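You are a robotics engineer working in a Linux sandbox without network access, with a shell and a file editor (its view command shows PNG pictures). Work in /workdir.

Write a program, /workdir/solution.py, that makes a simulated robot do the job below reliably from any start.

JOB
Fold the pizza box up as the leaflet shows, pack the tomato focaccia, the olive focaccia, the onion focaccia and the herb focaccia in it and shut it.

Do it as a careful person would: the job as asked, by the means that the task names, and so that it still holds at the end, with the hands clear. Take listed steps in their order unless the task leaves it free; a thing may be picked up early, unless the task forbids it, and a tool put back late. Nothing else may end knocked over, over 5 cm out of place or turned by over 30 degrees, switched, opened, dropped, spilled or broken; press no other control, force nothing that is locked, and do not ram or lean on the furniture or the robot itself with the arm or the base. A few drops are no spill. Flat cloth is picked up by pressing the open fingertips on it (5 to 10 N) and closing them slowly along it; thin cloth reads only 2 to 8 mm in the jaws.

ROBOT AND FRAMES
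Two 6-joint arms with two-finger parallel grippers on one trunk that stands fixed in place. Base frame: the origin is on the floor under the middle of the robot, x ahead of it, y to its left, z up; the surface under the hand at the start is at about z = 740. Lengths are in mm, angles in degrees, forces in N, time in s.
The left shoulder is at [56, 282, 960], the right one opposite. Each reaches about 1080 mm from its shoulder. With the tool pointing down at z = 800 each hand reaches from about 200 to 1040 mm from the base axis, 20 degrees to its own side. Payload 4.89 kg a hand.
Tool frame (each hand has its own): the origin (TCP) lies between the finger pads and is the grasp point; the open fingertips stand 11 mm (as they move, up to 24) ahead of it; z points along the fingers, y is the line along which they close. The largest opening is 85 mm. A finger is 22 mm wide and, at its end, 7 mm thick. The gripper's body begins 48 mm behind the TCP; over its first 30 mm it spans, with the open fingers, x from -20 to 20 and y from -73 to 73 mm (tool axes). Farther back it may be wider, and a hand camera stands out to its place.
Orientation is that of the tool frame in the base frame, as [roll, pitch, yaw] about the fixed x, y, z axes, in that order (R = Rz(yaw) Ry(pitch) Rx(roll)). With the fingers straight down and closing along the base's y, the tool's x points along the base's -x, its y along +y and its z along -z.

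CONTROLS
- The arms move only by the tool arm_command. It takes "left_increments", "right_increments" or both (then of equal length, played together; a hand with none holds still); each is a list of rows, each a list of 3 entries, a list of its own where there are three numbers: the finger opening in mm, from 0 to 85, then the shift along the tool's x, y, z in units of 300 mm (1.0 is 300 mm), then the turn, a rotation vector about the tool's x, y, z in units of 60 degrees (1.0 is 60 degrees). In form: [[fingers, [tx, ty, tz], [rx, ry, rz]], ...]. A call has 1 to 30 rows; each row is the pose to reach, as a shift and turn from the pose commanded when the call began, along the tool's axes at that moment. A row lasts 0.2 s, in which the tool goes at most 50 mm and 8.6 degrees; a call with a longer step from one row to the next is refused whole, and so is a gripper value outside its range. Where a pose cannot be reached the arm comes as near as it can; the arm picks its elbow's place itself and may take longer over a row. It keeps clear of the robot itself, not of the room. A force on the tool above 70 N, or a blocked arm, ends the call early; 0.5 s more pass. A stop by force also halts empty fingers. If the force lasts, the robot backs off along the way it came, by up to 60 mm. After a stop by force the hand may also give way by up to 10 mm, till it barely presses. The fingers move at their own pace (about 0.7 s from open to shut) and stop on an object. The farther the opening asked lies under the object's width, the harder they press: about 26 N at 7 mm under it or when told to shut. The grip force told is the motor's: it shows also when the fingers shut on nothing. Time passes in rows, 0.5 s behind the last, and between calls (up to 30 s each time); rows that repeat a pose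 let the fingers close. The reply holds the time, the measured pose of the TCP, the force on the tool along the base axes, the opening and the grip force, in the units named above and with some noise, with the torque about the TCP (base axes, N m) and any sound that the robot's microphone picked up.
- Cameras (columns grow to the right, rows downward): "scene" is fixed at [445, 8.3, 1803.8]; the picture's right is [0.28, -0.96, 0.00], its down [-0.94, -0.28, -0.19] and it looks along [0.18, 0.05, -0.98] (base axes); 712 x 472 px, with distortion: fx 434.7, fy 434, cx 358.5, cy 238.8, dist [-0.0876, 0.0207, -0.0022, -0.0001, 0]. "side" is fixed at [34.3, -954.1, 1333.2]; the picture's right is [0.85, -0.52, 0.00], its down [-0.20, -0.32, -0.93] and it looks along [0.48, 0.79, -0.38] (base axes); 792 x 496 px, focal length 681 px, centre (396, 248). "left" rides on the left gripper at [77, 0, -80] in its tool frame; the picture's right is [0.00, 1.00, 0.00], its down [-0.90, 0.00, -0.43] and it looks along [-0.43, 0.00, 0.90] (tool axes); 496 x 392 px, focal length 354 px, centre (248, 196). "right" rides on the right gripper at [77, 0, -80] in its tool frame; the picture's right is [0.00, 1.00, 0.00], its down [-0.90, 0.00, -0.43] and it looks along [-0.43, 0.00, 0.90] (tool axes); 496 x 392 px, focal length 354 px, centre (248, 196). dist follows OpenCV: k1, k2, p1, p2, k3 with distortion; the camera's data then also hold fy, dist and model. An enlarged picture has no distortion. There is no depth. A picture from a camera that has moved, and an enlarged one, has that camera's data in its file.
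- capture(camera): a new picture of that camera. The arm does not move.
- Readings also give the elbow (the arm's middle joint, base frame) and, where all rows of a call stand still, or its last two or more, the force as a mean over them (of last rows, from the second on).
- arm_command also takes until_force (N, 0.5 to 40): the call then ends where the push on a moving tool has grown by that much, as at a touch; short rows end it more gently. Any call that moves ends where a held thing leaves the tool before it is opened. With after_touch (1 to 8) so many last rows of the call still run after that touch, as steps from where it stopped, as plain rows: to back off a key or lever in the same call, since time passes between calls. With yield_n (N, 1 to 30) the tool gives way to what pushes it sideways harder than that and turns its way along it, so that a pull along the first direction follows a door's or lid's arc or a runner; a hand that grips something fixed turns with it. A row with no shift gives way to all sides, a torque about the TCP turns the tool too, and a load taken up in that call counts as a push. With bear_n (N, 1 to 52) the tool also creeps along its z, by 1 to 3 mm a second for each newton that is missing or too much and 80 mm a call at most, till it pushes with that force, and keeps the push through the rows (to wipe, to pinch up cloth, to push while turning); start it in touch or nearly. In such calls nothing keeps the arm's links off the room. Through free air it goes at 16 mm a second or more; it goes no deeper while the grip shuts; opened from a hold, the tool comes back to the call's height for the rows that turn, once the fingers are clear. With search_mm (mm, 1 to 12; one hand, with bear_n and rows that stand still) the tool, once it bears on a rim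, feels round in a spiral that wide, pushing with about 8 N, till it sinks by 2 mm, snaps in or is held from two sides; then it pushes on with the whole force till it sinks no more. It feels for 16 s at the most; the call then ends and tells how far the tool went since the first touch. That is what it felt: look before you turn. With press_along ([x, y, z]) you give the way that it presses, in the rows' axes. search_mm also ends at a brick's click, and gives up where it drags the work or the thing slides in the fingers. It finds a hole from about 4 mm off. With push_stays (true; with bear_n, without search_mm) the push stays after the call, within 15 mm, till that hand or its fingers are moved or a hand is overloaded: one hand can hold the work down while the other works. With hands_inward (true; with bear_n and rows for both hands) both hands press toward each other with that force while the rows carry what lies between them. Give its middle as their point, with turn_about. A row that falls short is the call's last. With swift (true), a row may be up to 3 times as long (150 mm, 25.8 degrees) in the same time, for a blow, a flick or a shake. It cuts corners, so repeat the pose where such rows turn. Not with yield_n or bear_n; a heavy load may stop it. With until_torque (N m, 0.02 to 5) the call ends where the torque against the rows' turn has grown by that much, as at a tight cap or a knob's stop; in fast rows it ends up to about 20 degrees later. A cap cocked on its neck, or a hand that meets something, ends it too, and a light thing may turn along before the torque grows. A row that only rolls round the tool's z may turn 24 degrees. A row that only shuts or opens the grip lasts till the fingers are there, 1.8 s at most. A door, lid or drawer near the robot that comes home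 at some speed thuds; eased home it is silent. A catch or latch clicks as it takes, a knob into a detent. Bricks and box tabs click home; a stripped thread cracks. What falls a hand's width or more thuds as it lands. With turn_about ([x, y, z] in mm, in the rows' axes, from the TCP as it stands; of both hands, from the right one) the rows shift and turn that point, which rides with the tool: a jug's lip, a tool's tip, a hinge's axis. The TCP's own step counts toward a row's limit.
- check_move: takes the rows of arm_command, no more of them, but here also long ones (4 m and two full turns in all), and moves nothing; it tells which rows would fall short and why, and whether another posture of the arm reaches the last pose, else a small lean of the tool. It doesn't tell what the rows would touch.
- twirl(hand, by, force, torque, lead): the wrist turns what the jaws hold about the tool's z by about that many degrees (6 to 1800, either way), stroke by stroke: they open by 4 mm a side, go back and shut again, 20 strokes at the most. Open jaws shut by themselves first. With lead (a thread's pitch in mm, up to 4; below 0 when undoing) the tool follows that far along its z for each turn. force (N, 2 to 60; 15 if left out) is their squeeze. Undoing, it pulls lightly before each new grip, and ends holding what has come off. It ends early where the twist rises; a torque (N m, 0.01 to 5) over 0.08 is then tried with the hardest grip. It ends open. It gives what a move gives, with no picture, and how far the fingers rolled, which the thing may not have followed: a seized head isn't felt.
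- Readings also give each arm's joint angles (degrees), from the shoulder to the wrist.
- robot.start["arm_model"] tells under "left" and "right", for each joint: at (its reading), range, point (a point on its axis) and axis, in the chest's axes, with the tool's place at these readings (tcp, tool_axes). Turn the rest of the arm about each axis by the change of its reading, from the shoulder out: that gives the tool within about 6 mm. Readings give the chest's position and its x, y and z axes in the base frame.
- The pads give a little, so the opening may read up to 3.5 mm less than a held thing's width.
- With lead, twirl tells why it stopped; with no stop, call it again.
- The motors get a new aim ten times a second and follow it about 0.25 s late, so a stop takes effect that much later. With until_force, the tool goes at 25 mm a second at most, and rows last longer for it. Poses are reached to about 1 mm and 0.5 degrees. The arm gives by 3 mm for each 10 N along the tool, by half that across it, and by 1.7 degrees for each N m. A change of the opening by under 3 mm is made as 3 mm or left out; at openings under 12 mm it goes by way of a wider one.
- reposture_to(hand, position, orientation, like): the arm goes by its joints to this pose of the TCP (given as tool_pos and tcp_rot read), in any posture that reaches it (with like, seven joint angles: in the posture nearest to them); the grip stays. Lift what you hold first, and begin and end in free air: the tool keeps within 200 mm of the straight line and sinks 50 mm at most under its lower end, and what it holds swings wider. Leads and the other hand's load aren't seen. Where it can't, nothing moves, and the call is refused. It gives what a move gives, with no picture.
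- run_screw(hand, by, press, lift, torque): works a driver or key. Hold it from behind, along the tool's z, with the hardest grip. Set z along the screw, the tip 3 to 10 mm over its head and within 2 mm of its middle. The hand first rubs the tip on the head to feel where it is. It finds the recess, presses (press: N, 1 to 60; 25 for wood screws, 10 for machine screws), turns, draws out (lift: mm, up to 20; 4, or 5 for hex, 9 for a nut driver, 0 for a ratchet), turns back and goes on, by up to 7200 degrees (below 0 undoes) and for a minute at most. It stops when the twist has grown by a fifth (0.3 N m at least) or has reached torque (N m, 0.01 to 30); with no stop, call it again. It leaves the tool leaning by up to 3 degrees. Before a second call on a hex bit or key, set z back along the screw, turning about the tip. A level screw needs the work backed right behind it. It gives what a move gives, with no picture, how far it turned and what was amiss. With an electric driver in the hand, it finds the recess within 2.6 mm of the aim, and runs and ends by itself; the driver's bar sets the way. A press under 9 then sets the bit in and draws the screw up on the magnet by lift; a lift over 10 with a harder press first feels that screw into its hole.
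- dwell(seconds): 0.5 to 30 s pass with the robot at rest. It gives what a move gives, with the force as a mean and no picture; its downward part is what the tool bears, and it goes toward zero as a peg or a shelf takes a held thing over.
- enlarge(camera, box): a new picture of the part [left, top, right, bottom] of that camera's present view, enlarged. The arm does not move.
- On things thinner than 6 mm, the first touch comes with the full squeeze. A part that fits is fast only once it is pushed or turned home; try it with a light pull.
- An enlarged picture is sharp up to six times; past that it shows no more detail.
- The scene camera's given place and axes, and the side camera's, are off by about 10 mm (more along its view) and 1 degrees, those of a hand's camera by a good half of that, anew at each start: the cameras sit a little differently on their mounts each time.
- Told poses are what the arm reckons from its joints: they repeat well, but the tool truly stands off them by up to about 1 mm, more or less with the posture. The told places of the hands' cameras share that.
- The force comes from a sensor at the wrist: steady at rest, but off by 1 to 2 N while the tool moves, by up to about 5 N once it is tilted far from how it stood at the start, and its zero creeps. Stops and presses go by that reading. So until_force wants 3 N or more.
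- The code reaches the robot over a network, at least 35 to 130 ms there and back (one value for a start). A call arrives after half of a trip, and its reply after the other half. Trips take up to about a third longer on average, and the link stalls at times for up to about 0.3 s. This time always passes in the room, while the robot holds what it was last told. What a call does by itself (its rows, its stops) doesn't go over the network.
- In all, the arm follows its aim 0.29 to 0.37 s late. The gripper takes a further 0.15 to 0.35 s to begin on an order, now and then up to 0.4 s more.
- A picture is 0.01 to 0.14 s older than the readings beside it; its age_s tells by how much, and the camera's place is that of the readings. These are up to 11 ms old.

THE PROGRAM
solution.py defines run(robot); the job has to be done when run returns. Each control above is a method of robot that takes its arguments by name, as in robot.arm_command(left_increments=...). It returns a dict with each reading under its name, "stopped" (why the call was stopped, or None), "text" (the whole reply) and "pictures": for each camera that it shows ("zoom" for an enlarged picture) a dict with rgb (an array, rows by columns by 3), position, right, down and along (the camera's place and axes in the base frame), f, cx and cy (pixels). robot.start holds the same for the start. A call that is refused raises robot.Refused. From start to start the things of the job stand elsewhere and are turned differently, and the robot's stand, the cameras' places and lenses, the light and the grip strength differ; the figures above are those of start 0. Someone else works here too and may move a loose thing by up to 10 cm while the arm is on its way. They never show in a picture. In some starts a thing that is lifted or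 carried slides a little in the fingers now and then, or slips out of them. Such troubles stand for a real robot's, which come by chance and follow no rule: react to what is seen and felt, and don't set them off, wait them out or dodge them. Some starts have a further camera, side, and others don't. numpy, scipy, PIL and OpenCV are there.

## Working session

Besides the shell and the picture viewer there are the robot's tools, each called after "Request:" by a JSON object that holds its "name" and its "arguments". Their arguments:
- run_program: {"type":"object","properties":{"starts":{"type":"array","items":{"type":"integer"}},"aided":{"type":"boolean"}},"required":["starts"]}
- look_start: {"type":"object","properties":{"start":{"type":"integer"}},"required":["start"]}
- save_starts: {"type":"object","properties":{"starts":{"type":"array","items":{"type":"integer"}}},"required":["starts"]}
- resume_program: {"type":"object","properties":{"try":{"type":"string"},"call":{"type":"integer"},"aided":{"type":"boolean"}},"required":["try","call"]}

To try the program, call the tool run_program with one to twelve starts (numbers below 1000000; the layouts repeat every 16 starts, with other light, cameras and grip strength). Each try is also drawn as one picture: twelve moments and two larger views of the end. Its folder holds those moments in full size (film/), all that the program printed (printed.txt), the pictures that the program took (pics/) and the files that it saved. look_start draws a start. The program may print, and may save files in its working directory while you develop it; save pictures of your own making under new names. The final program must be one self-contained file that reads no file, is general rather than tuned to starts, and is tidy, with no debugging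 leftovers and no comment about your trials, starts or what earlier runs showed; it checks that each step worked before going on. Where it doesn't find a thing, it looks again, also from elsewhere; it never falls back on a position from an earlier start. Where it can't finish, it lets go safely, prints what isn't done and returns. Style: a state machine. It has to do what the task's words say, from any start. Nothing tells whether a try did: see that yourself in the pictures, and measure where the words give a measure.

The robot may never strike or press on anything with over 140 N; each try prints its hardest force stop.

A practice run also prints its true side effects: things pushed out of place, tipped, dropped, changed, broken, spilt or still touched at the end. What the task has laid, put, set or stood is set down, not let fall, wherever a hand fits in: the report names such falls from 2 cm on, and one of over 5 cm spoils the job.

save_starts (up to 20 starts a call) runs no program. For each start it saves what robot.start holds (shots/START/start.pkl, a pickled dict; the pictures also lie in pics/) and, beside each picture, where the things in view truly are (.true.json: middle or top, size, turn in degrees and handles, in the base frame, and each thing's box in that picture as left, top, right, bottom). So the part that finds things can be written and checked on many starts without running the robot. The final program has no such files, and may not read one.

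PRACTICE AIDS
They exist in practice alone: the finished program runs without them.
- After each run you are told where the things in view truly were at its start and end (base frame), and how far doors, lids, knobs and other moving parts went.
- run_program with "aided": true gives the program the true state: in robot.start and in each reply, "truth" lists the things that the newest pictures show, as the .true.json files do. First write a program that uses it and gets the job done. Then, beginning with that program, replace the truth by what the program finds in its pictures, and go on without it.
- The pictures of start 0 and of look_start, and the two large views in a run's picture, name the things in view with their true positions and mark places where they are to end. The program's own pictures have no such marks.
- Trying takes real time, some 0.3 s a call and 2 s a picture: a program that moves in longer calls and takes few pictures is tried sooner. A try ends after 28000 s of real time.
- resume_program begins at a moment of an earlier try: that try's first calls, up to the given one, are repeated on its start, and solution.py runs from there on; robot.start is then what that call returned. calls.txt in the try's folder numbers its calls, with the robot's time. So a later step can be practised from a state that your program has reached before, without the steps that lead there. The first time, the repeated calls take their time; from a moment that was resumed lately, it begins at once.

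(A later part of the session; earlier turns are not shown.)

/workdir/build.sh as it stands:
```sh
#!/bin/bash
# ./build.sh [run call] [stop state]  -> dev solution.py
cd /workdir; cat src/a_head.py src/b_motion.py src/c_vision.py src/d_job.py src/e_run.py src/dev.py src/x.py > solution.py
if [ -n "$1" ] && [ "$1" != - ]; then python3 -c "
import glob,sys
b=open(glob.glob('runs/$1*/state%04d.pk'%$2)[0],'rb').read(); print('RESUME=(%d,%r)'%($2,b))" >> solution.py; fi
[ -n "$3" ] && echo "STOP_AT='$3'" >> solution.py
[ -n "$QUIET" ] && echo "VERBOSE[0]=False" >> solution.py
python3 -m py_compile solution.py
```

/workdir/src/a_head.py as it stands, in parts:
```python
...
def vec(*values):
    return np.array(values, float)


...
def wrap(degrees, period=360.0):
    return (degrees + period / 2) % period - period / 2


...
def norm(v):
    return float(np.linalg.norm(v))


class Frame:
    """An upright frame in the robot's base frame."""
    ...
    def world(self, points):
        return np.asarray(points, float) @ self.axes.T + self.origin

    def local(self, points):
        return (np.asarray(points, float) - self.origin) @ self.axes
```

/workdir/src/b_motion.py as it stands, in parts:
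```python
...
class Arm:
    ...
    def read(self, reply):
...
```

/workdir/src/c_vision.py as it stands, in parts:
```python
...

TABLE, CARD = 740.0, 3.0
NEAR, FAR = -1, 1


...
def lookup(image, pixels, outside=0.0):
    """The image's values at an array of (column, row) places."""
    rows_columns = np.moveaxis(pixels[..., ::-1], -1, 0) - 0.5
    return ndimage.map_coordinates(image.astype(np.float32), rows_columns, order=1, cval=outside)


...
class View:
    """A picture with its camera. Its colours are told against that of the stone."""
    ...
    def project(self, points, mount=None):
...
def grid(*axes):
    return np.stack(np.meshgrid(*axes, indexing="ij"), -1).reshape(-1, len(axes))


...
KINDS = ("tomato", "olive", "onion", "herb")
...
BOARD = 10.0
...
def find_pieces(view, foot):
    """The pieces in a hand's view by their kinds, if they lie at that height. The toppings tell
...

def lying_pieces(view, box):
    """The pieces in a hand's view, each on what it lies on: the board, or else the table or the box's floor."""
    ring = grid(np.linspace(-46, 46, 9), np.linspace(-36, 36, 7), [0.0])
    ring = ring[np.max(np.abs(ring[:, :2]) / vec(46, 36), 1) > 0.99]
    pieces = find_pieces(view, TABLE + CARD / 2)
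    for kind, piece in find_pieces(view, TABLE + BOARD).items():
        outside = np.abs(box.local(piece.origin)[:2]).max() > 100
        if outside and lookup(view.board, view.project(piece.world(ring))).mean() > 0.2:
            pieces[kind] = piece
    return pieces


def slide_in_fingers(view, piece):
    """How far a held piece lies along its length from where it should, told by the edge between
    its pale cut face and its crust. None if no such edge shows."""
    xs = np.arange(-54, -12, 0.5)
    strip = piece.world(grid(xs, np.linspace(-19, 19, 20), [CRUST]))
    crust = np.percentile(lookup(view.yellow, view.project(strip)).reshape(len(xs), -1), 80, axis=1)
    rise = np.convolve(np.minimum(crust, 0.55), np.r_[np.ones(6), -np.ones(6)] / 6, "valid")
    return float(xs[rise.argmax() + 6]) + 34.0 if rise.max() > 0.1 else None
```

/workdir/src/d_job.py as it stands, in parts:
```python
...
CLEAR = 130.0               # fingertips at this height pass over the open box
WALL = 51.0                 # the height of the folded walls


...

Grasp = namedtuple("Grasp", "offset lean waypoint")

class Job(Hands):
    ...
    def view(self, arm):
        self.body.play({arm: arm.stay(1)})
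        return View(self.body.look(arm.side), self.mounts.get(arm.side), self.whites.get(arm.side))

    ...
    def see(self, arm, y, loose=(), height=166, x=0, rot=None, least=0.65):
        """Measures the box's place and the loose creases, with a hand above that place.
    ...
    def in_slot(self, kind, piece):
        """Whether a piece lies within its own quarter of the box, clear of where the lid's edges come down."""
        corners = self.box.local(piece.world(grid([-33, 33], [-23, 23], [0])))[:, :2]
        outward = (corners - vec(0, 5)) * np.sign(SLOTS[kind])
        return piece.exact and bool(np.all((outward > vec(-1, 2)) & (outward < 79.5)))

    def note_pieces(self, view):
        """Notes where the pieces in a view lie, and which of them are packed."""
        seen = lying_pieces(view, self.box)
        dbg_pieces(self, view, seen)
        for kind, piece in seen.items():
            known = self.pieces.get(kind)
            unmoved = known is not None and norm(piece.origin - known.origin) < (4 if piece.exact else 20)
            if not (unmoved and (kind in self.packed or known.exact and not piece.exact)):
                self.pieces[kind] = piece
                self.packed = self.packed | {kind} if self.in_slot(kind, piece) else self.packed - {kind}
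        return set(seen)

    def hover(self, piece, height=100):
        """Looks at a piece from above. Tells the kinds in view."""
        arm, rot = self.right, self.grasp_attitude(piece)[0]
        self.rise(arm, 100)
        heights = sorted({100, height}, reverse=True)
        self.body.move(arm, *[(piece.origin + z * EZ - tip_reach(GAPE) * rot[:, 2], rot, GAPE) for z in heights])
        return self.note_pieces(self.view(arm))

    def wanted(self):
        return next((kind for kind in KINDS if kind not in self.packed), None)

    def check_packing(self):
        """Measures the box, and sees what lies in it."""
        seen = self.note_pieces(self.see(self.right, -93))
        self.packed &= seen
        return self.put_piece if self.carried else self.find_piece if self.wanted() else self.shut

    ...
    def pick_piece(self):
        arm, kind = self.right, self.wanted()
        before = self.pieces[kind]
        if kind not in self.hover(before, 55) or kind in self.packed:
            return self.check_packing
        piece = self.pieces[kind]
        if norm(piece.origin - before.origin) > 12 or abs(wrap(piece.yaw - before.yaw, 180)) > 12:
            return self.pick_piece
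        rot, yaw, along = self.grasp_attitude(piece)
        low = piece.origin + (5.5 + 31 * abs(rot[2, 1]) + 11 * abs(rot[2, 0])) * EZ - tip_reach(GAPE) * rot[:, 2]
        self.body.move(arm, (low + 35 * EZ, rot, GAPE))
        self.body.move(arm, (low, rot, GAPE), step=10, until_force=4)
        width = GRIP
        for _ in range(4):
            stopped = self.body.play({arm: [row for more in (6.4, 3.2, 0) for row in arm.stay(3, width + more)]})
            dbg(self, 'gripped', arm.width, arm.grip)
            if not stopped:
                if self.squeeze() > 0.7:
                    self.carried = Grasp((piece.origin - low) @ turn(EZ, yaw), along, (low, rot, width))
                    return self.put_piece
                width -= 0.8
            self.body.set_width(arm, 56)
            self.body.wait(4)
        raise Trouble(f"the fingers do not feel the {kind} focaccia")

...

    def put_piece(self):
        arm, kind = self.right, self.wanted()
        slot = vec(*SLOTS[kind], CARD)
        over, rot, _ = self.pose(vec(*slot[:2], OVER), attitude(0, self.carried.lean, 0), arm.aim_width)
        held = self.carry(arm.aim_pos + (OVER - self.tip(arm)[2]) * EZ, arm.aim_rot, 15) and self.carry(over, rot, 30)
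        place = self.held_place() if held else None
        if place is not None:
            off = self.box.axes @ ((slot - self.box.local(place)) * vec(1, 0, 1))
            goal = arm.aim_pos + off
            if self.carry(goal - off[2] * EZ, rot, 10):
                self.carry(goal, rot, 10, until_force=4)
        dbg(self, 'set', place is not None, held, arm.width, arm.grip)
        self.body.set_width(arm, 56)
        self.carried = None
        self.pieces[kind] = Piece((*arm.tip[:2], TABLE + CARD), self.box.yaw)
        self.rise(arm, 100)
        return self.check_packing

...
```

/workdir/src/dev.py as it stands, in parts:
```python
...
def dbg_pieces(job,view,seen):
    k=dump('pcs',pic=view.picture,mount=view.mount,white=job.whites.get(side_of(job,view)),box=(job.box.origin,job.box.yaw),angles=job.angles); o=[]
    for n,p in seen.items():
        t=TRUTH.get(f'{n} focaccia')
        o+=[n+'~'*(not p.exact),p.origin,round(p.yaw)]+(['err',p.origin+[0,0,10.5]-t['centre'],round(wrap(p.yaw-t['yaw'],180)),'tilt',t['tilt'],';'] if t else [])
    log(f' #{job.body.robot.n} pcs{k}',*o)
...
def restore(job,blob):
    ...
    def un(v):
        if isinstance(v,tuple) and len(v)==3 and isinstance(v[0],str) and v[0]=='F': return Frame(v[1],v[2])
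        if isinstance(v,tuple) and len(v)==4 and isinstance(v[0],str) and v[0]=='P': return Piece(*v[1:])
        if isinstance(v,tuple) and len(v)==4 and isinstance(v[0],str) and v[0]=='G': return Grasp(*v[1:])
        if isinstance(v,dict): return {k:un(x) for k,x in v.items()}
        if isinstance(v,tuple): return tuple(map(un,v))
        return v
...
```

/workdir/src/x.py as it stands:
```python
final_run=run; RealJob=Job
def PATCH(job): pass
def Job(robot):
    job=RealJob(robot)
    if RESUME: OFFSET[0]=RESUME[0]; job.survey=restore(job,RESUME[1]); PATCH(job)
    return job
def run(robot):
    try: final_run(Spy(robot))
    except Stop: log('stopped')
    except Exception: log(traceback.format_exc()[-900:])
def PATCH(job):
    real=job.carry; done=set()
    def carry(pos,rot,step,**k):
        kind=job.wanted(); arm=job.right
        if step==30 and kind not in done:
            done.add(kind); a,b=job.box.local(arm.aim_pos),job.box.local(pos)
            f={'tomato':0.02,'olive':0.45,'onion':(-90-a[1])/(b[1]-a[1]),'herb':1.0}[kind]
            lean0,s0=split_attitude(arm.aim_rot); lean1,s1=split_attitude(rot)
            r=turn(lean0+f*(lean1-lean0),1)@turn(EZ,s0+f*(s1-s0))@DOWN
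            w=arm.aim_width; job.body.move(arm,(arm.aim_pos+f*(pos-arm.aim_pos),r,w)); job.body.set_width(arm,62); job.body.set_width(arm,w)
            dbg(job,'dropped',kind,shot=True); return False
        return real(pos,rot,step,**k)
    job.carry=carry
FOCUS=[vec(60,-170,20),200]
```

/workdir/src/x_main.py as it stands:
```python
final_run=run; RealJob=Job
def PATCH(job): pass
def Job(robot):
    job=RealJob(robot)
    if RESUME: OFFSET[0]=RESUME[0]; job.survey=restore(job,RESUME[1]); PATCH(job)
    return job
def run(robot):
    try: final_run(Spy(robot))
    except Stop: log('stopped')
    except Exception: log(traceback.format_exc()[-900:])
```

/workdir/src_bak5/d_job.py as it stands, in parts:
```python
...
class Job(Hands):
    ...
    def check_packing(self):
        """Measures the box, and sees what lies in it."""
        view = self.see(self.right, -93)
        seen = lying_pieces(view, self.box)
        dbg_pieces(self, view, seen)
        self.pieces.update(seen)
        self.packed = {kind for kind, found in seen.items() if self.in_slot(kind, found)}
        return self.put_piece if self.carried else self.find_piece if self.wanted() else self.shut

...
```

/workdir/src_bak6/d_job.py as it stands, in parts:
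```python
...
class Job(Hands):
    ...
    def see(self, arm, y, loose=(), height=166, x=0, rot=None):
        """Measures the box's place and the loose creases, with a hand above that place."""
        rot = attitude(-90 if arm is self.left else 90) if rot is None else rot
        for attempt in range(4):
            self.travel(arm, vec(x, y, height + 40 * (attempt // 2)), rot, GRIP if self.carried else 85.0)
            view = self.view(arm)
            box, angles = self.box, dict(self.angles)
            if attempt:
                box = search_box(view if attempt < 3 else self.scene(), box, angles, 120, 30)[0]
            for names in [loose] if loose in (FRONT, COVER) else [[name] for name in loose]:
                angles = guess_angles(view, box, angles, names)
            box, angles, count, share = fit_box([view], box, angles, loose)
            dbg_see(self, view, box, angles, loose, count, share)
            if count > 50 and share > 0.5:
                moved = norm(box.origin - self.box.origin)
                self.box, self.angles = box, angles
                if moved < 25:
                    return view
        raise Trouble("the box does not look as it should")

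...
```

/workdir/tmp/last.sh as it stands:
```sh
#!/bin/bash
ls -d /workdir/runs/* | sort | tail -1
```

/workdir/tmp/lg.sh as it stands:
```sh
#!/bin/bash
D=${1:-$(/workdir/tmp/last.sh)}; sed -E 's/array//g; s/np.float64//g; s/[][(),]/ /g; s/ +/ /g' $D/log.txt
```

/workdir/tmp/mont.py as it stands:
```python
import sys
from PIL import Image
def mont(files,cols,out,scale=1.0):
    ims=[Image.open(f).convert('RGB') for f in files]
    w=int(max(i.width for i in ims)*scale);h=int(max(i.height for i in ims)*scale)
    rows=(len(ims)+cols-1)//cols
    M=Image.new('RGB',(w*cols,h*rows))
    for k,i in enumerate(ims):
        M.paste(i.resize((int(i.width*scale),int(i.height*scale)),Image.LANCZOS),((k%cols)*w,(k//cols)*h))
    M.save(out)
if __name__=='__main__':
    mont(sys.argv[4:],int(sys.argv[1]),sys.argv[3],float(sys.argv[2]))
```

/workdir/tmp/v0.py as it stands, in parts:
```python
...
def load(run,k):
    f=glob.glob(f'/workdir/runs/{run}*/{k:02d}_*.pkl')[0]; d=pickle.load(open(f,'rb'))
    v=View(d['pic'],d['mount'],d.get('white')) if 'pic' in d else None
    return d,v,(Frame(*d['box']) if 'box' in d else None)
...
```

```bash
cd /workdir && tmp/lg.sh | grep -v -E 'gripped|feel| see[0-9]|== put|== pick| set ' | cut -c1-230 | tail -70
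```

```text
== check_packing @325 t=627
 #71 pcs11 tomato 793.8 124.3 741.5 175 err -0.2 -0.7 -1. -1 tilt 0 ;
== find_piece @329 t=632
 #74 pcs12 olive 930.1 -320. 750. 180 err -1.9 0. 0.5 0 tilt 0 ; onion 935.2 -241.8 750. 6 err -0.8 0.2 0.5 0 tilt 0 ;
 #77 pcs13 olive 929.8 -319.8 750. 0 err -2.2 0.2 0.5 0 tilt 0 ; onion 934.4 -241.6 750. 6 err -1.6 0.4 0.5 0 tilt 0 ;
 #92 dropped olive | | R 97.1 -201.2 67.4 F -0.1 -0.5 -0.9 
== check_packing @355 t=662
 #101 pcs15 tomato 793.8 124.3 741.5 175 err -0.2 -0.7 -1. -1 tilt 0 ;
== find_piece @359 t=666
 #104 pcs16 olive 833.4 -117.6 741.5 1 err 0.4 0.4 -3. 0 tilt 9 ; herb 921.9 -160.6 750. 179 err -3.1 1.4 0.5 -1 tilt 0 ;
 #107 pcs17 olive 833.7 -117.3 741.5 1 err 0.7 0.7 -3. 0 tilt 9 ;
 #122 held18 olive slide -2.0 true -0.7 0.1 3.3 tilt 9
== check_packing @385 t=698
 #131 pcs20 tomato 794. 124.7 741.5 175 err 0. -0.3 -1. -1 tilt 0 ; olive 718.4 131. 741.5 176 err -0.6 -1. -1. 1 tilt 0 ;
== find_piece @389 t=704
 #134 pcs21 herb 923.6 -162.2 750. 179 err -1.4 -0.2 0.5 -1 tilt 0 ; onion 935.3 -241.3 750. 6 err -0.7 0.7 0.5 0 tilt 0 ;
 #137 pcs22 herb 924. -163.2 750. 0 err -1. -1.2 0.5 0 tilt 0 ; onion 934. -241.2 750. 6 err -2. 0.8 0.5 0 tilt 0 ;
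 #152 dropped onion | | R 75.6 -89.8 69.1 F 0.5 -0.2 1.3 
== check_packing @415 t=733
 #161 pcs24 onion~ 846.4 16.4 741.5 -1 err 24.4 20.4 -50. 2 tilt 5 ; tomato 794.2 124.1 741.5 175 err 0.2 -0.9 -1. 0 tilt 0 ; olive 718.7 130. 741.5 176 err -0.3 -2. -1. 1 tilt 0 ;
== find_piece @419 t=738
 #164 pcs25 tomato 796. 120.9 741.5 2 err 2. -4.1 -1. 7 tilt 0 ; onion~ 842.4 -12.7 741.5 -1 err 20.4 -8.7 -50. 2 tilt 5 ;
 #167 pcs26 tomato 794. 125.2 741.5 176 err 0. 0.2 -1. 1 tilt 0 ;
== check_packing @425 t=745
 #171 pcs28 onion~ 846.5 16.8 741.5 -1 err 24.5 20.8 -50. 2 tilt 5 ; tomato 794.1 124.8 741.5 175 err 0.1 -0.2 -1. 0 tilt 0 ; olive 718.8 131.1 741.5 175 err -0.2 -0.9 -1. 0 tilt 0 ;
== find_piece @429 t=750
 #174 pcs29 tomato 795.7 119.9 741.5 4 err 1.7 -5.1 -1. 9 tilt 0 ; onion~ 841.9 -12.6 741.5 -1 err 19.9 -8.6 -50. 2 tilt 5 ;
 #177 pcs30 olive~ 733.8 133.8 741.5 119 err 14.8 1.8 -1. -56 tilt 0 ; tomato 794.3 125.2 741.5 175 err 0.3 0.2 -1. 0 tilt 0 ;
== check_packing @435 t=757
 #181 pcs32 onion~ 846.8 17. 741.5 -1 err 24.8 21. -50. 2 tilt 5 ; tomato 794.1 124.7 741.5 175 err 0.1 -0.3 -1. 0 tilt 0 ; olive 718.7 130.6 741.5 175 err -0.3 -1.4 -1. 0 tilt 0 ;
== find_piece @439 t=762
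 #184 pcs33 tomato 796.6 119.9 741.5 4 err 2.6 -5.1 -1. 9 tilt 0 ; onion~ 842.2 -13. 741.5 -1 err 20.2 -9. -50. 2 tilt 5 ;
 #187 pcs34 olive~ 733.8 133.7 741.5 119 err 14.8 1.7 -1. -56 tilt 0 ; tomato 794.2 125.2 741.5 176 err 0.2 0.2 -1. 1 tilt 0 ;
== check_packing @445 t=769
 #191 pcs36 onion~ 846.6 16.7 741.5 -1 err 24.6 20.7 -50. 2 tilt 5 ; tomato 794.2 125.2 741.5 176 err 0.2 0.2 -1. 1 tilt 0 ; olive 718.4 130.5 741.5 176 err -0.6 -1.5 -1. 1 tilt 0 ;
== find_piece @449 t=774
 #194 pcs37 tomato 796.8 119. 741.5 5 err 2.8 -6. -1. 10 tilt 0 ; onion~ 842.3 -12.6 741.5 -1 err 20.3 -8.6 -50. 2 tilt 5 ;
 #197 pcs38 olive~ 733.7 133.9 741.5 119 err 14.7 1.9 -1. -56 tilt 0 ; tomato 794.3 125.3 741.5 176 err 0.3 0.3 -1. 1 tilt 0 ;
== check_packing @455 t=781
 #201 pcs40 onion~ 846.7 17. 741.5 -1 err 24.7 21. -50. 2 tilt 5 ; tomato 794. 124.8 741.5 176 err 0. -0.2 -1. 1 tilt 0 ; olive 718.6 131.2 741.5 176 err -0.4 -0.8 -1. 1 tilt 0 ;
== find_piece @459 t=786
 #204 pcs41 tomato 796.7 119.7 741.5 4 err 2.7 -5.3 -1. 9 tilt 0 ; onion~ 842.4 -13. 741.5 -1 err 20.4 -9. -50. 2 tilt 5 ;
 #207 pcs42 tomato 794. 125.3 741.5 176 err 0. 0.3 -1. 1 tilt 0 ;
== check_packing @465 t=793
 #211 pcs44 onion~ 846.6 16.7 741.5 -1 err 24.6 20.7 -50. 2 tilt 5 ; tomato 794.2 124.4 741.5 175 err 0.2 -0.6 -1. 0 tilt 0 ; olive 718.6 130.3 741.5 175 err -0.4 -1.7 -1. 0 tilt 0 ;
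== find_piece @469 t=798
 #214 pcs45 tomato 795.8 121. 741.5 2 err 1.8 -4. -1. 7 tilt 0 ; onion~ 842.2 -12.4 741.5 -1 err 20.2 -8.4 -50. 2 tilt 5 ;
 #217 pcs46
== check_packing @475 t=804
 #221 pcs48 tomato~ 791. 129. 741.5 175 err -3. 4. -1. 0 tilt 0 ; olive~ 718.4 134.8 741.5 169 err -0.6 2.8 -1. -6 tilt 0 ;
== find_piece @479 t=810
 #224 pcs49
 #230 pcs50 herb 923. -161.6 750. 180 err -2. 0.4 0.5 0 tilt 0 ;
 #233 pcs51 olive 719.1 132.5 741.5 175 err 0.1 0.5 -1. 0 tilt 0 ; tomato~ 801.7 125.6 741.5 -19 err 7.7 0.6 -1. -14 tilt 0 ;
 TROUBLE the onion focaccia is not to be seen 'find_piece:1308' 
 #233 trouble | | R 0.9 0.9 98.5 F 0.3 -0.1 -0.5 
== check_packing @494 t=830
 #239 pcs53 tomato~ 791.3 128.8 741.5 175 err -2.7 3.8 -1. 0 tilt 0 ; olive~ 718.7 134.7 741.5 169 err -0.3 2.7 -1. -6 tilt 0 ;
== find_piece @497 t=834
 #245 pcs54 herb 923.1 -161.4 750. 180 err -1.9 0.6 0.5 0 tilt 0 ;
 #248 pcs55 olive 718.8 132.5 741.5 175 err -0.2 0.5 -1. 0 tilt 0 ; tomato~ 801.4 125.6 741.5 -18 err 7.4 0.6 -1. -13 tilt 0 ;
 TROUBLE the onion focaccia is not to be seen 'find_piece:1308' 
 #248 trouble | | R 0.7 -0.6 99.3 F 0.4 0.2 -0.4 
== check_packing @509 t=848
 #254 pcs57 tomato~ 791.1 128.7 741.5 175 err -2.9 3.7 -1. 0 tilt 0 ; olive~ 718.5 134.6 741.5 170 err -0.5 2.6 -1. -5 tilt 0 ;
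== find_piece @512 t=852
 #260 pcs58 herb 923.3 -161.6 750. 180 err -1.7 0.4 0.5 0 tilt 0 ;
 #263 pcs59 olive 718.7 132.3 741.5 175 err -0.3 0.3 -1. 0 tilt 0 ; tomato~ 801.3 125.6 741.5 -18 err 7.3 0.6 -1. -13 tilt 0 ;
 TROUBLE the onion focaccia is not to be seen 'find_piece:1308' 
 #263 trouble | | R 0.8 -0.1 99.7 F -0.1 0.1 -0.2 
```

```bash
cd /workdir && D=$(tmp/last.sh); tmp/lg.sh | grep -v -E 'gripped|feel| see[0-9]|== put|== pick| set ' | cut -c1-200 | sed -n '5,13p'; python3 tmp/mont.py 2 0.6 tmp/m.png $D/shot00.png $D/shot01.png $D/shot02.png $D/shot03.png
```

```text
 #13 pcs3 olive 929.7 -321. 750. 180 err -2.3 1. 0.5 0 tilt 0 ; onion 933.8 -241.5 750. 5 err -2.2 0.5 0.5 -1 tilt 0 ; tomato 942. -399.7 750. 5 err -2. 1.3 0.5 -1 tilt 0 ;
 #16 pcs4 olive 929.6 -322.1 750. 180 err -2.4 -0.1 0.5 0 tilt 0 ; tomato 940.8 -400.9 750. 6 err -3.2 0.1 0.5 0 tilt 0 ;
 #31 dropped tomato | | R 223.2 -465.3 67.5 F 0.1 0.3 -0.1 
== check_packing @295 t=589
 #41 pcs6
== find_piece @299 t=593
 #44 pcs7 olive 930.2 -321.6 750. 179 err -1.8 0.4 0.5 -1 tilt 0 ; tomato 938.3 -389.3 750. 6 err -2.7 0.7 0.5 0 tilt 0 ;
 #47 pcs8 tomato 938.1 -389.5 750. 6 err -2.9 0.5 0.5 0 tilt 0 ; olive 929.7 -321.8 750. 180 err -2.3 0.2 0.5 0 tilt 0 ;
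 #62 held9 tomato slide 2.0 true 2.2 -0.1 -0.2 tilt 0
```

View /workdir/tmp/m.png

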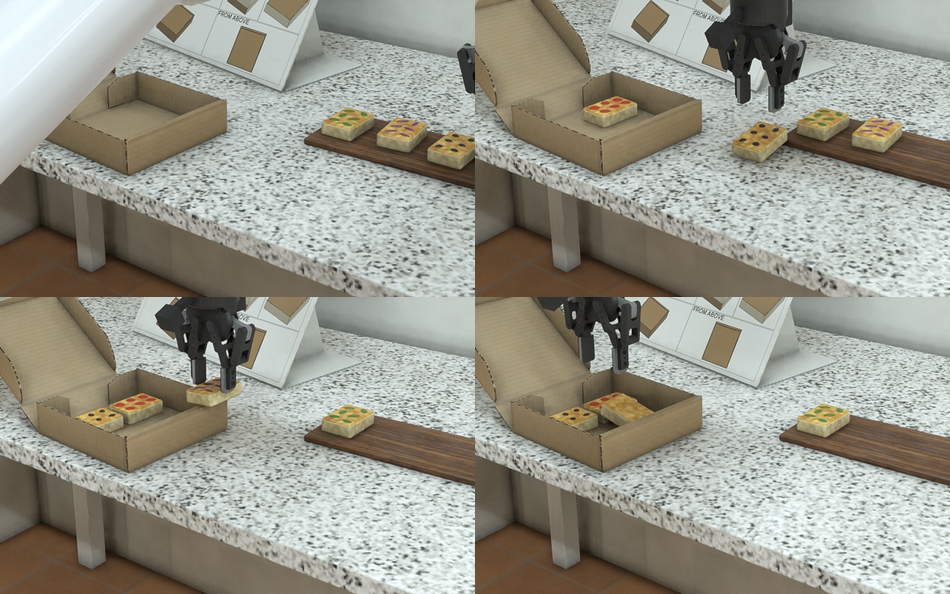

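```bash
cd /workdir && python3 - <<'EOF'
def rep(a,b):
    global s
    assert s.count(a)==1,(s.count(a),a)
    s=s.replace(a,b)
p='src/d_job.py'; s=open(p).read()
rep("WALL = 51.0                 # the height of the folded walls\n","")
open(p,'w').write(s)
p='src/c_vision.py'; s=open(p).read()
rep("TABLE, CARD = 740.0, 3.0\n","TABLE, CARD = 740.0, 3.0\nWALL = 51.0                 # the height of the folded walls\n")
i=s.index("def lying_pieces"); j=s.index("def slide_in_fingers")
s=s[:i]+'''def lying_pieces(view, box):
    """The pieces in a hand's view, each on what it lies on: the board, the box's rim,
    or else the table or the box's floor."""
    def off_middle(piece):
        return np.abs(box.local(piece.origin)[:2]).max()

    ring = grid(np.linspace(-46, 46, 9), np.linspace(-36, 36, 7), [0.0])
    ring = ring[np.max(np.abs(ring[:, :2]) / vec(46, 36), 1) > 0.99]
    pieces = find_pieces(view, TABLE + CARD / 2)
    doubtful = {kind for kind in KINDS if kind not in pieces or not pieces[kind].exact}
    for kind, piece in find_pieces(view, TABLE + BOARD).items():
        if off_middle(piece) > 100 and lookup(view.board, view.project(piece.world(ring))).mean() > 0.2:
            pieces[kind] = piece
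    for kind, piece in find_pieces(view, TABLE + WALL).items():
        if kind in doubtful and piece.exact and 72 < off_middle(piece) < 112:
            pieces[kind] = piece
    return pieces


'''+s[j:]
open(p,'w').write(s)
EOF
cat > tmp/rim.py <<'EOF'
exec(open('/workdir/tmp/v0.py').read())
import multiprocessing as mp
def one(f):
    d=pickle.load(open(f,'rb')); v=View(d['pic'],d['mount'],d['white']); o=[]
    for n,p in lying_pieces(v,Frame(*d['box'])).items():
        t=d['truth'].get(n+' focaccia')
        if t: o.append((f[18:],n,p.exact,p.origin[2],p.origin+[0,0,10.5]-t['centre'],wrap(p.yaw-t['yaw'],180)))
    return o
if __name__=='__main__':
    R=sum(mp.Pool(2).map(one,sorted(glob.glob('/workdir/runs/055*/*pcs.pkl')+glob.glob('/workdir/runs/060*/[0-2]*pcs.pkl'))),[])
    print(len(R),'exact',sum(r[2] for r in R))
    for r in R:
        if r[3]>760 or r[2] and (norm(r[4][:2])>6 or abs(r[5])>6): print(*r[:5],round(r[5]))
EOF
OMP_NUM_THREADS=1 python3 tmp/rim.py | head -30; sed -i "s/real=job.carry; done=set()/real=job.carry; done={'tomato','olive','onion'}/" src/x.py; ./build.sh 060_start31 415 shut
```

```text
285 exact 285
start31/24_pcs.pkl onion True 791.0 [-1.4 -0.3 -0.5] 1
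start31/25_pcs.pkl tomato True 741.5 [ 2.  -4.1 -1. ] 7
start31/25_pcs.pkl onion True 791.0 [-0.8  1.4 -0.5] 1
start31/28_pcs.pkl onion True 791.0 [-1.7  0.8 -0.5] 2
start31/29_pcs.pkl tomato True 741.5 [ 1.7 -5.1 -1. ] 9
start31/29_pcs.pkl onion True 791.0 [-1.   1.2 -0.5] 1
```

```bash
cd /workdir && python3 - <<'EOF'
def rep(a,b):
    global s
    assert s.count(a)==1,(s.count(a),a)
    s=s.replace(a,b)
p='src/d_job.py'; s=open(p).read()
i=s.index("    def note_pieces("); j=s.index("    def hover(")
s=s[:i]+'''    def unmoved(self, kind, seen):
        """Whether a piece is seen where it was last measured."""
        known, piece = self.pieces.get(kind), seen.get(kind)
        return bool(known and piece and known.exact and norm(piece.origin - known.origin) < (4 if piece.exact else 20))

    def note_pieces(self, seen):
        """Notes where the pieces lie that are not packed yet, and which of them now are."""
        for kind, piece in seen.items():
            if kind not in self.packed and (piece.exact or not self.unmoved(kind, seen)):
                self.pieces[kind] = piece
                if self.in_slot(kind, piece):
                    self.packed.add(kind)

'''+s[j:]
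rep('''        return self.note_pieces(self.view(arm))
''','''        view = self.view(arm)
        seen = lying_pieces(view, self.box)
        dbg_pieces(self, view, seen)
        self.note_pieces(seen)
        return seen
''')
rep("Tells the kinds in view.","Tells the pieces in view.")
rep('''        seen = self.note_pieces(self.see(self.right, -93))
        self.packed &= seen
''','''        view = self.see(self.right, -93)
        seen = lying_pieces(view, self.box)
        dbg_pieces(self, view, seen)
        self.packed = {kind for kind in self.packed if self.unmoved(kind, seen)}
        self.note_pieces(seen)
''')
rep('"offset lean waypoint"','"kind offset lean waypoint"')
rep("Grasp((piece.origin - low)","Grasp(kind, (piece.origin - low)")
rep('''    def put_piece(self):
        arm, kind = self.right, self.wanted()''','''    def put_piece(self):
        arm, kind = self.right, self.carried.kind''')
open(p,'w').write(s)
p='src/dev.py'; s=open(p).read()
rep("if isinstance(v,tuple) and len(v)==4 and isinstance(v[0],str) and v[0]=='G'","if isinstance(v,tuple) and len(v)==5 and isinstance(v[0],str) and v[0]=='G'")
open(p,'w').write(s)
EOF
./build.sh 060_start31 415 shut; echo ok
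```

```text
ok
```

Request:
{"name": "resume_program", "arguments": {"try": "060_start31", "call": 415, "aided": true}}

```text
start 31: the program ran to its end; ended at 857 s after 107 calls; force stops 0; side effects: focaccia was dropped, not set down; herb focaccia was let fall 6 cm into its place; picture: runs/061_start31/film.png
truly, at the start (base frame, mm): pizza box middle [835.0, 98.0, 741.0], turned -2.0 degrees; tomato focaccia middle [944.0, -401.0, 760.0], turned 6.0 degrees; pizza box inside top [835.0, 100.0, 743.0], turned -2.0 degrees; olive focaccia middle [932.0, -322.0, 760.0], turned 0.0 degrees; onion focaccia middle [936.0, -242.0, 760.0], turned 6.0 degrees; herb focaccia middle [925.0, -162.0, 760.0], turned 0.0 degrees; pizza box left back ear middle [723.0, 221.0, 741.0], turned to 0.0 degrees (shut 90.0, open 0.0); pizza box left lid wing middle [736.0, 340.0, 741.0], turned to 0.0 degrees (shut 90.0, open 0.0); pizza box back wall middle [838.0, 219.0, 741.0], turned to -0.0 degrees (shut 90.0, open 0.0); pizza box lid middle [842.0, 334.0, 741.0], turned to 0.0 degrees (shut 90.0, open 0.0); pizza box left side middle [719.0, 101.0, 741.0], turned to 0.0 degrees (shut 90.0, open 0.0); pizza box lid flap middle [845.0, 445.0, 741.0], turned to 0.0 degrees (shut 90.0, open 0.0); pizza box right lid wing middle [948.0, 334.0, 741.0], turned to 0.0 degrees (shut 90.0, open 0.0); pizza box right back ear middle [954.0, 215.0, 741.0], turned to 0.0 degrees (shut 90.0, open 0.0); pizza box right side middle [951.0, 94.0, 741.0], turned to 0.0 degrees (shut 90.0, open 0.0); pizza box left front ear middle [716.0, -21.0, 741.0], turned to -0.0 degrees (shut 90.0, open 0.0)
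truly, at the end (base frame, mm): pizza box middle [752.0, 92.0, 741.0], turned -5.0 degrees; tomato focaccia middle [794.0, 126.0, 753.0], turned -4.0 degrees; pizza box inside top [753.0, 93.0, 743.0], turned -5.0 degrees; olive focaccia middle [717.0, 132.0, 753.0], turned -5.0 degrees; onion focaccia middle [789.0, 60.0, 753.0], turned -5.0 degrees; herb focaccia middle [714.0, 67.0, 753.0], turned -5.0 degrees; pizza box wall top middle [745.0, -2.0, 790.0], turned to 87.0 degrees (shut 90.0, open 0.0); pizza box lid flap middle [775.0, 374.0, 895.0], turned to 60.2 degrees (shut 90.0, open 0.0); pizza box inner wall middle [745.0, 2.0, 766.0], turned to 92.2 degrees (shut 90.0, open 0.0); pizza box front wall middle [745.0, -5.0, 766.0], turned to 89.4 degrees (shut 90.0, open 0.0); pizza box right side middle [844.0, 84.0, 766.0], turned to 89.0 degrees (shut 90.0, open 0.0); pizza box left side middle [661.0, 99.0, 766.0], turned to 89.0 degrees (shut 90.0, open 0.0); pizza box lid middle [769.0, 301.0, 823.0], turned to -0.8 degrees (shut 90.0, open 0.0); pizza box left lid wing middle [682.0, 300.0, 840.0], turned to 90.2 degrees (shut 90.0, open 0.0); pizza box right lid wing middle [855.0, 286.0, 840.0], turned to 91.8 degrees (shut 90.0, open 0.0); pizza box right back ear middle [825.0, 180.0, 766.0], turned to 87.5 degrees (shut 90.0, open 0.0)
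truly, parts that move: pizza box left back ear turns from 90 (shut) to 0 (open) degrees: 0 at the start, 0 to 87.5 on the way, 87.5 at the end; pizza box left lid wing turns from 90 (shut) to 0 (open) degrees: 0 at the start, 0 to 90.2 on the way, 90.2 at the end; pizza box back wall turns from 90 (shut) to 0 (open) degrees: -0 at the start, -0 to 36.1 on the way, 36.1 at the end; pizza box lid turns from 90 (shut) to 0 (open) degrees: 0 at the start, -0.8 to 0 on the way, -0.8 at the end; pizza box left side turns from 90 (shut) to 0 (open) degrees: 0 at the start, 0 to 89 on the way, 89 at the end; pizza box lid flap turns from 90 (shut) to 0 (open) degrees: 0 at the start, 0 to 60.2 on the way, 60.2 at the end; pizza box right lid wing turns from 90 (shut) to 0 (open) degrees: 0 at the start, 0 to 91.8 on the way, 91.8 at the end; pizza box right back ear turns from 90 (shut) to 0 (open) degrees: 0 at the start, 0 to 87.6 on the way, 87.5 at the end
```

```bash
cd /workdir && tmp/lg.sh | grep -v -E 'gripped|feel| see[0-9]|== put|== pick| set ' | cut -c1-260 | tail -30
```

```text
== check_packing @415 t=730
 #3 pcs1 olive 782.7 -6. 791. 178 err -0.3 -1. -0.5 0 tilt 4 ; tomato 794. 125.2 741.5 175 err -0. 0.2 -1. -1 tilt 0 ;
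== find_piece @418 t=733
 #6 pcs2 tomato 793. 125.4 741.5 175 err -1. 0.4 -1. -1 tilt 0 ; olive 781.3 -4.5 791. 178 err -1.7 0.5 -0.5 0 tilt 4 ;
 #9 pcs3 tomato~ 794.7 118.2 741.5 -1 err 0.7 -6.8 -1. 3 tilt 0 ; olive 780.9 -4.5 791. 178 err -2.1 0.5 -0.5 0 tilt 4 ;
 #24 held4 olive slide 2.5 true 2.7 -0.3 -0.8 tilt 1
 STOP stopped in row 7 right hand : the held thing left the tool; the commanded pose is now the measured one
== check_packing @451 t=770
 #40 pcs6 tomato 793.7 124.3 741.5 175 err -0.3 -0.7 -1. -1 tilt 0 ; olive 716.3 130.6 741.5 176 err -0.7 -1.4 -1. 1 tilt 0 ;
== find_piece @455 t=775
 #43 pcs7
 #49 pcs8 herb 922.9 -161.3 750. 180 err -2.1 0.7 0.5 0 tilt 0 ; onion 934.7 -240.2 750. 6 err -1.3 1.8 0.5 0 tilt 0 ;
 #52 pcs9 herb 923.4 -162.2 750. 0 err -1.6 -0.2 0.5 0 tilt 0 ; onion 934.2 -241.2 750. 6 err -1.8 0.8 0.5 0 tilt 0 ;
 #67 held10 onion slide 2.0 true 2.5 -0.4 -0.4 tilt 0
== check_packing @487 t=817
 #76 pcs12 onion 789. 61.3 741.5 176 err -0. 1.3 -1. 1 tilt 0 ; tomato 794.3 127.4 741.5 175 err 0.3 1.4 -1. -1 tilt 0 ; olive 716.3 131. 741.5 176 err -0.7 -1. -1. 1 tilt 0 ;
== find_piece @491 t=822
 #79 pcs13 herb 923.1 -161.4 750. 180 err -1.9 0.6 0.5 0 tilt 0 ;
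 #82 pcs14 herb 922.4 -161.1 750. 180 err -2.6 0.9 0.5 0 tilt 0 ;
 #97 dropped herb | | R -38.7 -27.6 67.1 F -0. 0.1 -0.3 
== check_packing @518 t=852
 #107 pcs16 onion 788.6 61.4 741.5 175 err -0.4 1.4 -1. 0 tilt 0 ; herb 714.1 67.5 741.5 175 err 0.1 0.5 -1. 0 tilt 0 ; tomato 793.9 127.6 741.5 175 err -0.1 1.6 -1. -1 tilt 0 ; olive 716.4 132.9 741.5 175 err -0.6 0.9 -1. 0 tilt 0 ;
== shut @522 t=857
stopped
```

```bash
cd /workdir && cp src/x_main.py src/x.py && rm -rf src_bak7 && cp -r src src_bak7 && cat build.sh && wc -l src/*.py && cat src/a_head.py src/e_run.py
```

```text
#!/bin/bash
# ./build.sh [run call] [stop state]  -> dev solution.py
cd /workdir; cat src/a_head.py src/b_motion.py src/c_vision.py src/d_job.py src/e_run.py src/dev.py src/x.py > solution.py
if [ -n "$1" ] && [ "$1" != - ]; then python3 -c "
import glob,sys
b=open(glob.glob('runs/$1*/state%04d.pk'%$2)[0],'rb').read(); print('RESUME=(%d,%r)'%($2,b))" >> solution.py; fi
[ -n "$3" ] && echo "STOP_AT='$3'" >> solution.py
[ -n "$QUIET" ] && echo "VERBOSE[0]=False" >> solution.py
python3 -m py_compile solution.py
   63 src/a_head.py
  219 src/b_motion.py
  387 src/c_vision.py
  791 src/d_job.py
  114 src/dev.py
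   21 src/e1.py
   47 src/e2.py
   35 src/e3.py
   21 src/e_run.py
   53 src/lib0.py
   10 src/x.py
   10 src/x_main.py
 1771 total
"""Fold a pizza box from its flat blank, pack four pieces of focaccia and shut it.

Lengths are in mm and angles in degrees. The box frame has its origin on the table under
the middle of the box's base, X away from the robot, Y toward the lid and Z up.
"""
from collections import Counter, namedtuple

import cv2
import numpy as np
from scipy import ndimage
from scipy.optimize import least_squares
from scipy.spatial.transform import Rotation

LEFT, RIGHT = "left", "right"
EX, EY, EZ = np.eye(3)


class Trouble(Exception):
    """A step could not be done."""


def vec(*values):
    return np.array(values, float)


def turn(axis, degrees):
    return Rotation.from_rotvec(np.asarray(axis, float) * degrees, degrees=True).as_matrix()


def sin(degrees):
    return np.sin(np.radians(degrees))


def cos(degrees):
    return np.cos(np.radians(degrees))


def wrap(degrees, period=360.0):
    return (degrees + period / 2) % period - period / 2


def heading(v):
    return float(np.degrees(np.arctan2(v[1], v[0])))


def norm(v):
    return float(np.linalg.norm(v))


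class Frame:
    """An upright frame in the robot's base frame."""

    def __init__(self, origin, yaw):
        self.origin, self.yaw = np.array(origin, float), float(yaw)
        self.axes = turn(EZ, yaw)

    def world(self, points):
        return np.asarray(points, float) @ self.axes.T + self.origin

    def local(self, points):
        return (np.asarray(points, float) - self.origin) @ self.axes




def run(robot):
    job = Job(robot)
    state, failed, troubles = job.survey, False, 0
    while state and job.visits[state.__name__] < VISITS and troubles < TROUBLES:
        try:
            if failed:
                state, failed = job.recover(state), False
            job.visits[state.__name__] += 1
            dbg_state(job, state)
            state = state()
        except (Trouble, robot.Refused) as trouble:
            print(f"{state.__name__}: {trouble}")
            dbg_trouble(job, trouble)
            failed, troubles = True, troubles + 1
    try:
        job.let_go()
    except (Trouble, robot.Refused) as trouble:
        print(f"letting go: {trouble}")
    print("Not done: " + ", ".join(job.undone()) if job.undone() else "The box is folded, packed and shut.")
```

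```bash
cd /workdir && cat src/b_motion.py
```

```text
# ---------------------------------------------------------------------------- hands and arms

DOWN = np.diag([-1.0, 1.0, -1.0])
TIP = 24.0                  # the shut fingertips stand this far ahead of the TCP
TIP_HALF = vec(11.0, 6.5)   # half the cross-section of the shut fingertips
GIVE = vec(0.15, 0.15, 0.3)  # mm that the arm gives per newton, along the tool's axes
ROW_MM, ROW_DEG, ROWS = 45.0, 8.0, 30


def attitude(spin=0.0, lean=0.0, toward=0.0):
    """Fingers down, the hand turned by spin (at 0 its camera faces the robot), then leant
    so that the fingers point toward the given heading."""
    return turn(vec(sin(toward), -cos(toward), 0), lean) @ turn(EZ, spin) @ DOWN


def split_attitude(rot):
    """The rotation vector of the lean, and the spin."""
    axis = np.cross(-EZ, rot[:, 2])
    lean = axis / max(norm(axis), 1e-9) * np.degrees(np.arctan2(norm(axis), -rot[2, 2]))
    return lean, heading((turn(lean, -1) @ rot @ DOWN)[:, 0])


def tip_reach(width):
    """How far the fingertips stand ahead of the TCP at this opening."""
    return TIP - 57.15 * (1 - np.sqrt(1 - ((width / 2 - 5) / 57.15) ** 2)) + 0.2


class Arm:
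    """One arm: its kinematics, its last readings and the pose last commanded."""

    def __init__(self, side, start):
        self.side = side
        model = start["arm_model"][side]
        chest, axes = vec(*start["chest position"]), np.array(start["chest axes"], float)
        used = [i for i, (low, high) in enumerate(model["range"]) if high > low]
        self.used = used
        self.zero = np.array(model["at"], float)[used]
        self.limits = np.array(model["range"], float)[used]
        self.points = np.array(model["point"], float)[used] @ axes + chest
        self.axes = np.array(model["axis"], float)[used] @ axes
        self.tcp = vec(*model["tcp"]) @ axes + chest
        self.tool = Rotation.from_matrix((np.array(model["tool_axes"], float) @ axes).T).as_matrix()
        self.read(start)
        self.aim_pos, self.aim_rot = self.pos, self.rot
        self.aim_width = float(np.clip(self.width, 0, 85))
        self.bias = np.zeros(3)
        self.holding = False

    def read(self, reply):
        s = self.side
        self.pos = vec(*reply[s + "_tool_pos"])
        self.rot = Rotation.from_euler("xyz", reply[s + "_tcp_rot"], degrees=True).as_matrix()
        self.raw_force = vec(*reply[s + "_ft_force"])
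        self.width = float(reply[s + "_width"])
        self.grip = float(reply[s + "_gripper_force"])
        self.joints = np.array(reply[s + "_joint angles"], float)[self.used]

    @property
    def force(self):
        return self.raw_force - self.bias

    @property
    def tip(self):
        return self.pos + TIP * self.rot[:, 2]

    def tare(self):
        self.bias = self.raw_force

    def chain(self, joints):
        """The joints' points and axes and the tool's pose at these joint angles."""
        rot, shift, points, axes = np.eye(3), np.zeros(3), [], []
        for point, axis, angle in zip(self.points, self.axes, joints - self.zero):
            points.append(rot @ point + shift)
            axes.append(rot @ axis)
            step = cv2.Rodrigues(axis * np.radians(angle))[0]
            rot, shift = rot @ step, rot @ (point - step @ point) + shift
        return np.array(points), np.array(axes), rot @ self.tcp + shift, rot @ self.tool

    def solve(self, pos, rot, joints=None):
        """Joint angles for a pose in the arm's usual posture, or None if it is out of reach."""
        if joints is None:
            joints = self.zero.copy()
            out = heading(pos - self.points[0]) - heading(self.tcp - self.points[0])
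            joints[0] += out * self.axes[0, 2]
            spun = self.spin(pos, rot) - self.spin(self.tcp, self.tool) - out
            joints[5] += spun * np.sign(self.axes[5, 2])
        for _ in range(40):
            points, axes, at, facing = self.chain(joints)
            miss = np.r_[pos - at, 200 * cv2.Rodrigues(rot @ facing.T)[0].ravel()]
            if norm(miss) < 0.2:
                return joints
            jacobian = np.vstack([np.cross(axes, at - points).T, 200 * axes.T])
            step = np.degrees(np.linalg.solve(jacobian.T @ jacobian + 30 * np.eye(6), jacobian.T @ miss))
            joints = joints + step * min(1.0, 20 / np.abs(step).max())
        return None

    def slack(self, pos, rot):
        """Degrees left to the nearest joint limit (a straight elbow is one); below 0: out of reach."""
        joints = self.solve(pos, rot)
        if joints is None:
            return -1.0
        room = np.minimum(joints - self.limits[:, 0], self.limits[:, 1] - joints)
        room[2] -= 12
        return float(room.min())

    def spin(self, pos, rot):
        """The hand's spin, counted so that the last joint stays inside its range."""
        wrist = pos - 242 * rot[:, 2] - self.points[0]
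        inward = 1 if self.side == LEFT else -1
        middle = heading(wrist) + inward * np.degrees(np.arcsin(min(1, 133 / norm(wrist[:2]))))
        return middle + wrap(split_attitude(rot)[1] - middle)

    def rows(self, waypoints, step=ROW_MM):
        """Poses, one a row, from the present aim through waypoints (position, rotation, opening)."""
        pos, rot, poses = self.aim_pos, self.aim_rot, []
        for end_pos, end_rot, width in waypoints:
            lean, end_lean = split_attitude(rot)[0], split_attitude(end_rot)[0]
            spin, end_spin = self.spin(pos, rot), self.spin(end_pos, end_rot)
            turning = np.hypot(norm(end_lean - lean), end_spin - spin) * 1.08
            count = max(1, int(np.ceil(max(norm(end_pos - pos) / step, turning / ROW_DEG))))
            for f in np.arange(1, count + 1) / count:
                facing = turn(lean + f * (end_lean - lean), 1) @ turn(EZ, spin + f * (end_spin - spin)) @ DOWN
                poses.append((pos + f * (end_pos - pos), facing, width))
            pos, rot = end_pos, end_rot
        return poses

    def stay(self, count, width=None):
        return [(self.aim_pos, self.aim_rot, self.aim_width if width is None else width)] * count

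    def increments(self, poses):
        back = self.aim_rot.T
        return [[float(width), (back @ (pos - self.aim_pos) / 300).tolist(),
                 (Rotation.from_matrix(back @ rot).as_rotvec(degrees=True) / 60).tolist()]
                for pos, rot, width in poses]

    def track(self, goal):
        """Updates the aim after a call; goal is None where the robot changed the aim itself."""
        felt = self.force if norm(self.force) > 2.5 else np.zeros(3)
        seen = self.pos - self.rot @ (GIVE * (self.rot.T @ felt))
        if goal is None:
            self.aim_pos, self.aim_rot = seen, self.rot
        elif felt.any():
            self.aim_pos, self.aim_rot = goal
        else:
            off = seen - goal[0]
            twist = Rotation.from_matrix(self.rot @ goal[1].T).as_rotvec(degrees=True)
            self.aim_pos = goal[0] + off * (1.0 if norm(off) > 2 else 0.35)
            self.aim_rot = turn(twist, 1.0 if norm(twist) > 1 else 0.35) @ goal[1]


class Body:
    """The robot's controls in base-frame terms."""

    def __init__(self, robot):
        self.robot = robot
        self.left, self.right = Arm(LEFT, robot.start), Arm(RIGHT, robot.start)
        self.clicks = 0

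    def note(self, reply):
        self.clicks += str(reply.get("heard")).count("click")
        self.left.read(reply)
        self.right.read(reply)
        return reply

    def play(self, paths, **options):
        """Plays rows of poses, given per arm. Returns why it was stopped, or None."""
        length = max(map(len, paths.values()))
        for first in range(0, length, ROWS):
            parts = {arm: (poses + poses[-1:] * length)[first:min(first + ROWS, length)]
                     for arm, poses in paths.items()}
            rows = {arm.side + "_increments": arm.increments(poses) for arm, poses in parts.items()}
            stopped = self.note(self.robot.arm_command(**rows, **options))["stopped"]
            for arm, poses in parts.items():
                arm.aim_width = poses[-1][2]
                arm.track(None if stopped or "bear_n" in options else poses[-1][:2])
                arm.holding = bool(options.get("push_stays"))
            if stopped:
                return stopped
        return None

    def move(self, arm, *waypoints, step=ROW_MM, **options):
        """Goes through the waypoints; a stop by force is a trouble."""
        left_over = list(waypoints)
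        for _ in range(4):
            stopped = self.play({arm: arm.rows(left_over, step)}, **options)
            if not stopped:
                return
            if "left the tool" not in stopped:
                raise Trouble(f"the {arm.side} hand was stopped: {stopped}")
            nearest = int(np.argmin([norm(pos - arm.pos) for pos, _, _ in left_over]))
            left_over = left_over[nearest:]
        raise Trouble(f"the {arm.side} hand was stopped again and again")

    def set_width(self, arm, width):
        if abs(width - arm.aim_width) > 0.1:
            self.play({arm: arm.stay(4, width)})

    def bear(self, arm, force, direction, poses, **options):
        """Plays rows while the hand presses along a base-frame direction."""
        along = (arm.aim_rot.T @ direction).tolist()
        return self.play({arm: poses}, bear_n=float(force), press_along=along, **options)

    def press(self, arm, force, direction, **options):
        """Creeps along a direction till the hand pushes with that force. Tells whether it does."""
        for _ in range(3):
            self.bear(arm, force, direction, arm.stay(8), **options)
            if -arm.force @ direction > 0.7 * force:
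                return True
        return False

    def wait(self, seconds):
        self.note(self.robot.dwell(seconds=seconds))

    def look(self, camera, box=None):
        if box is None:
            return self.robot.capture(camera=camera)["pictures"][camera]
        return self.robot.enlarge(camera=camera, box=[int(v) for v in box])["pictures"]["zoom"]
```

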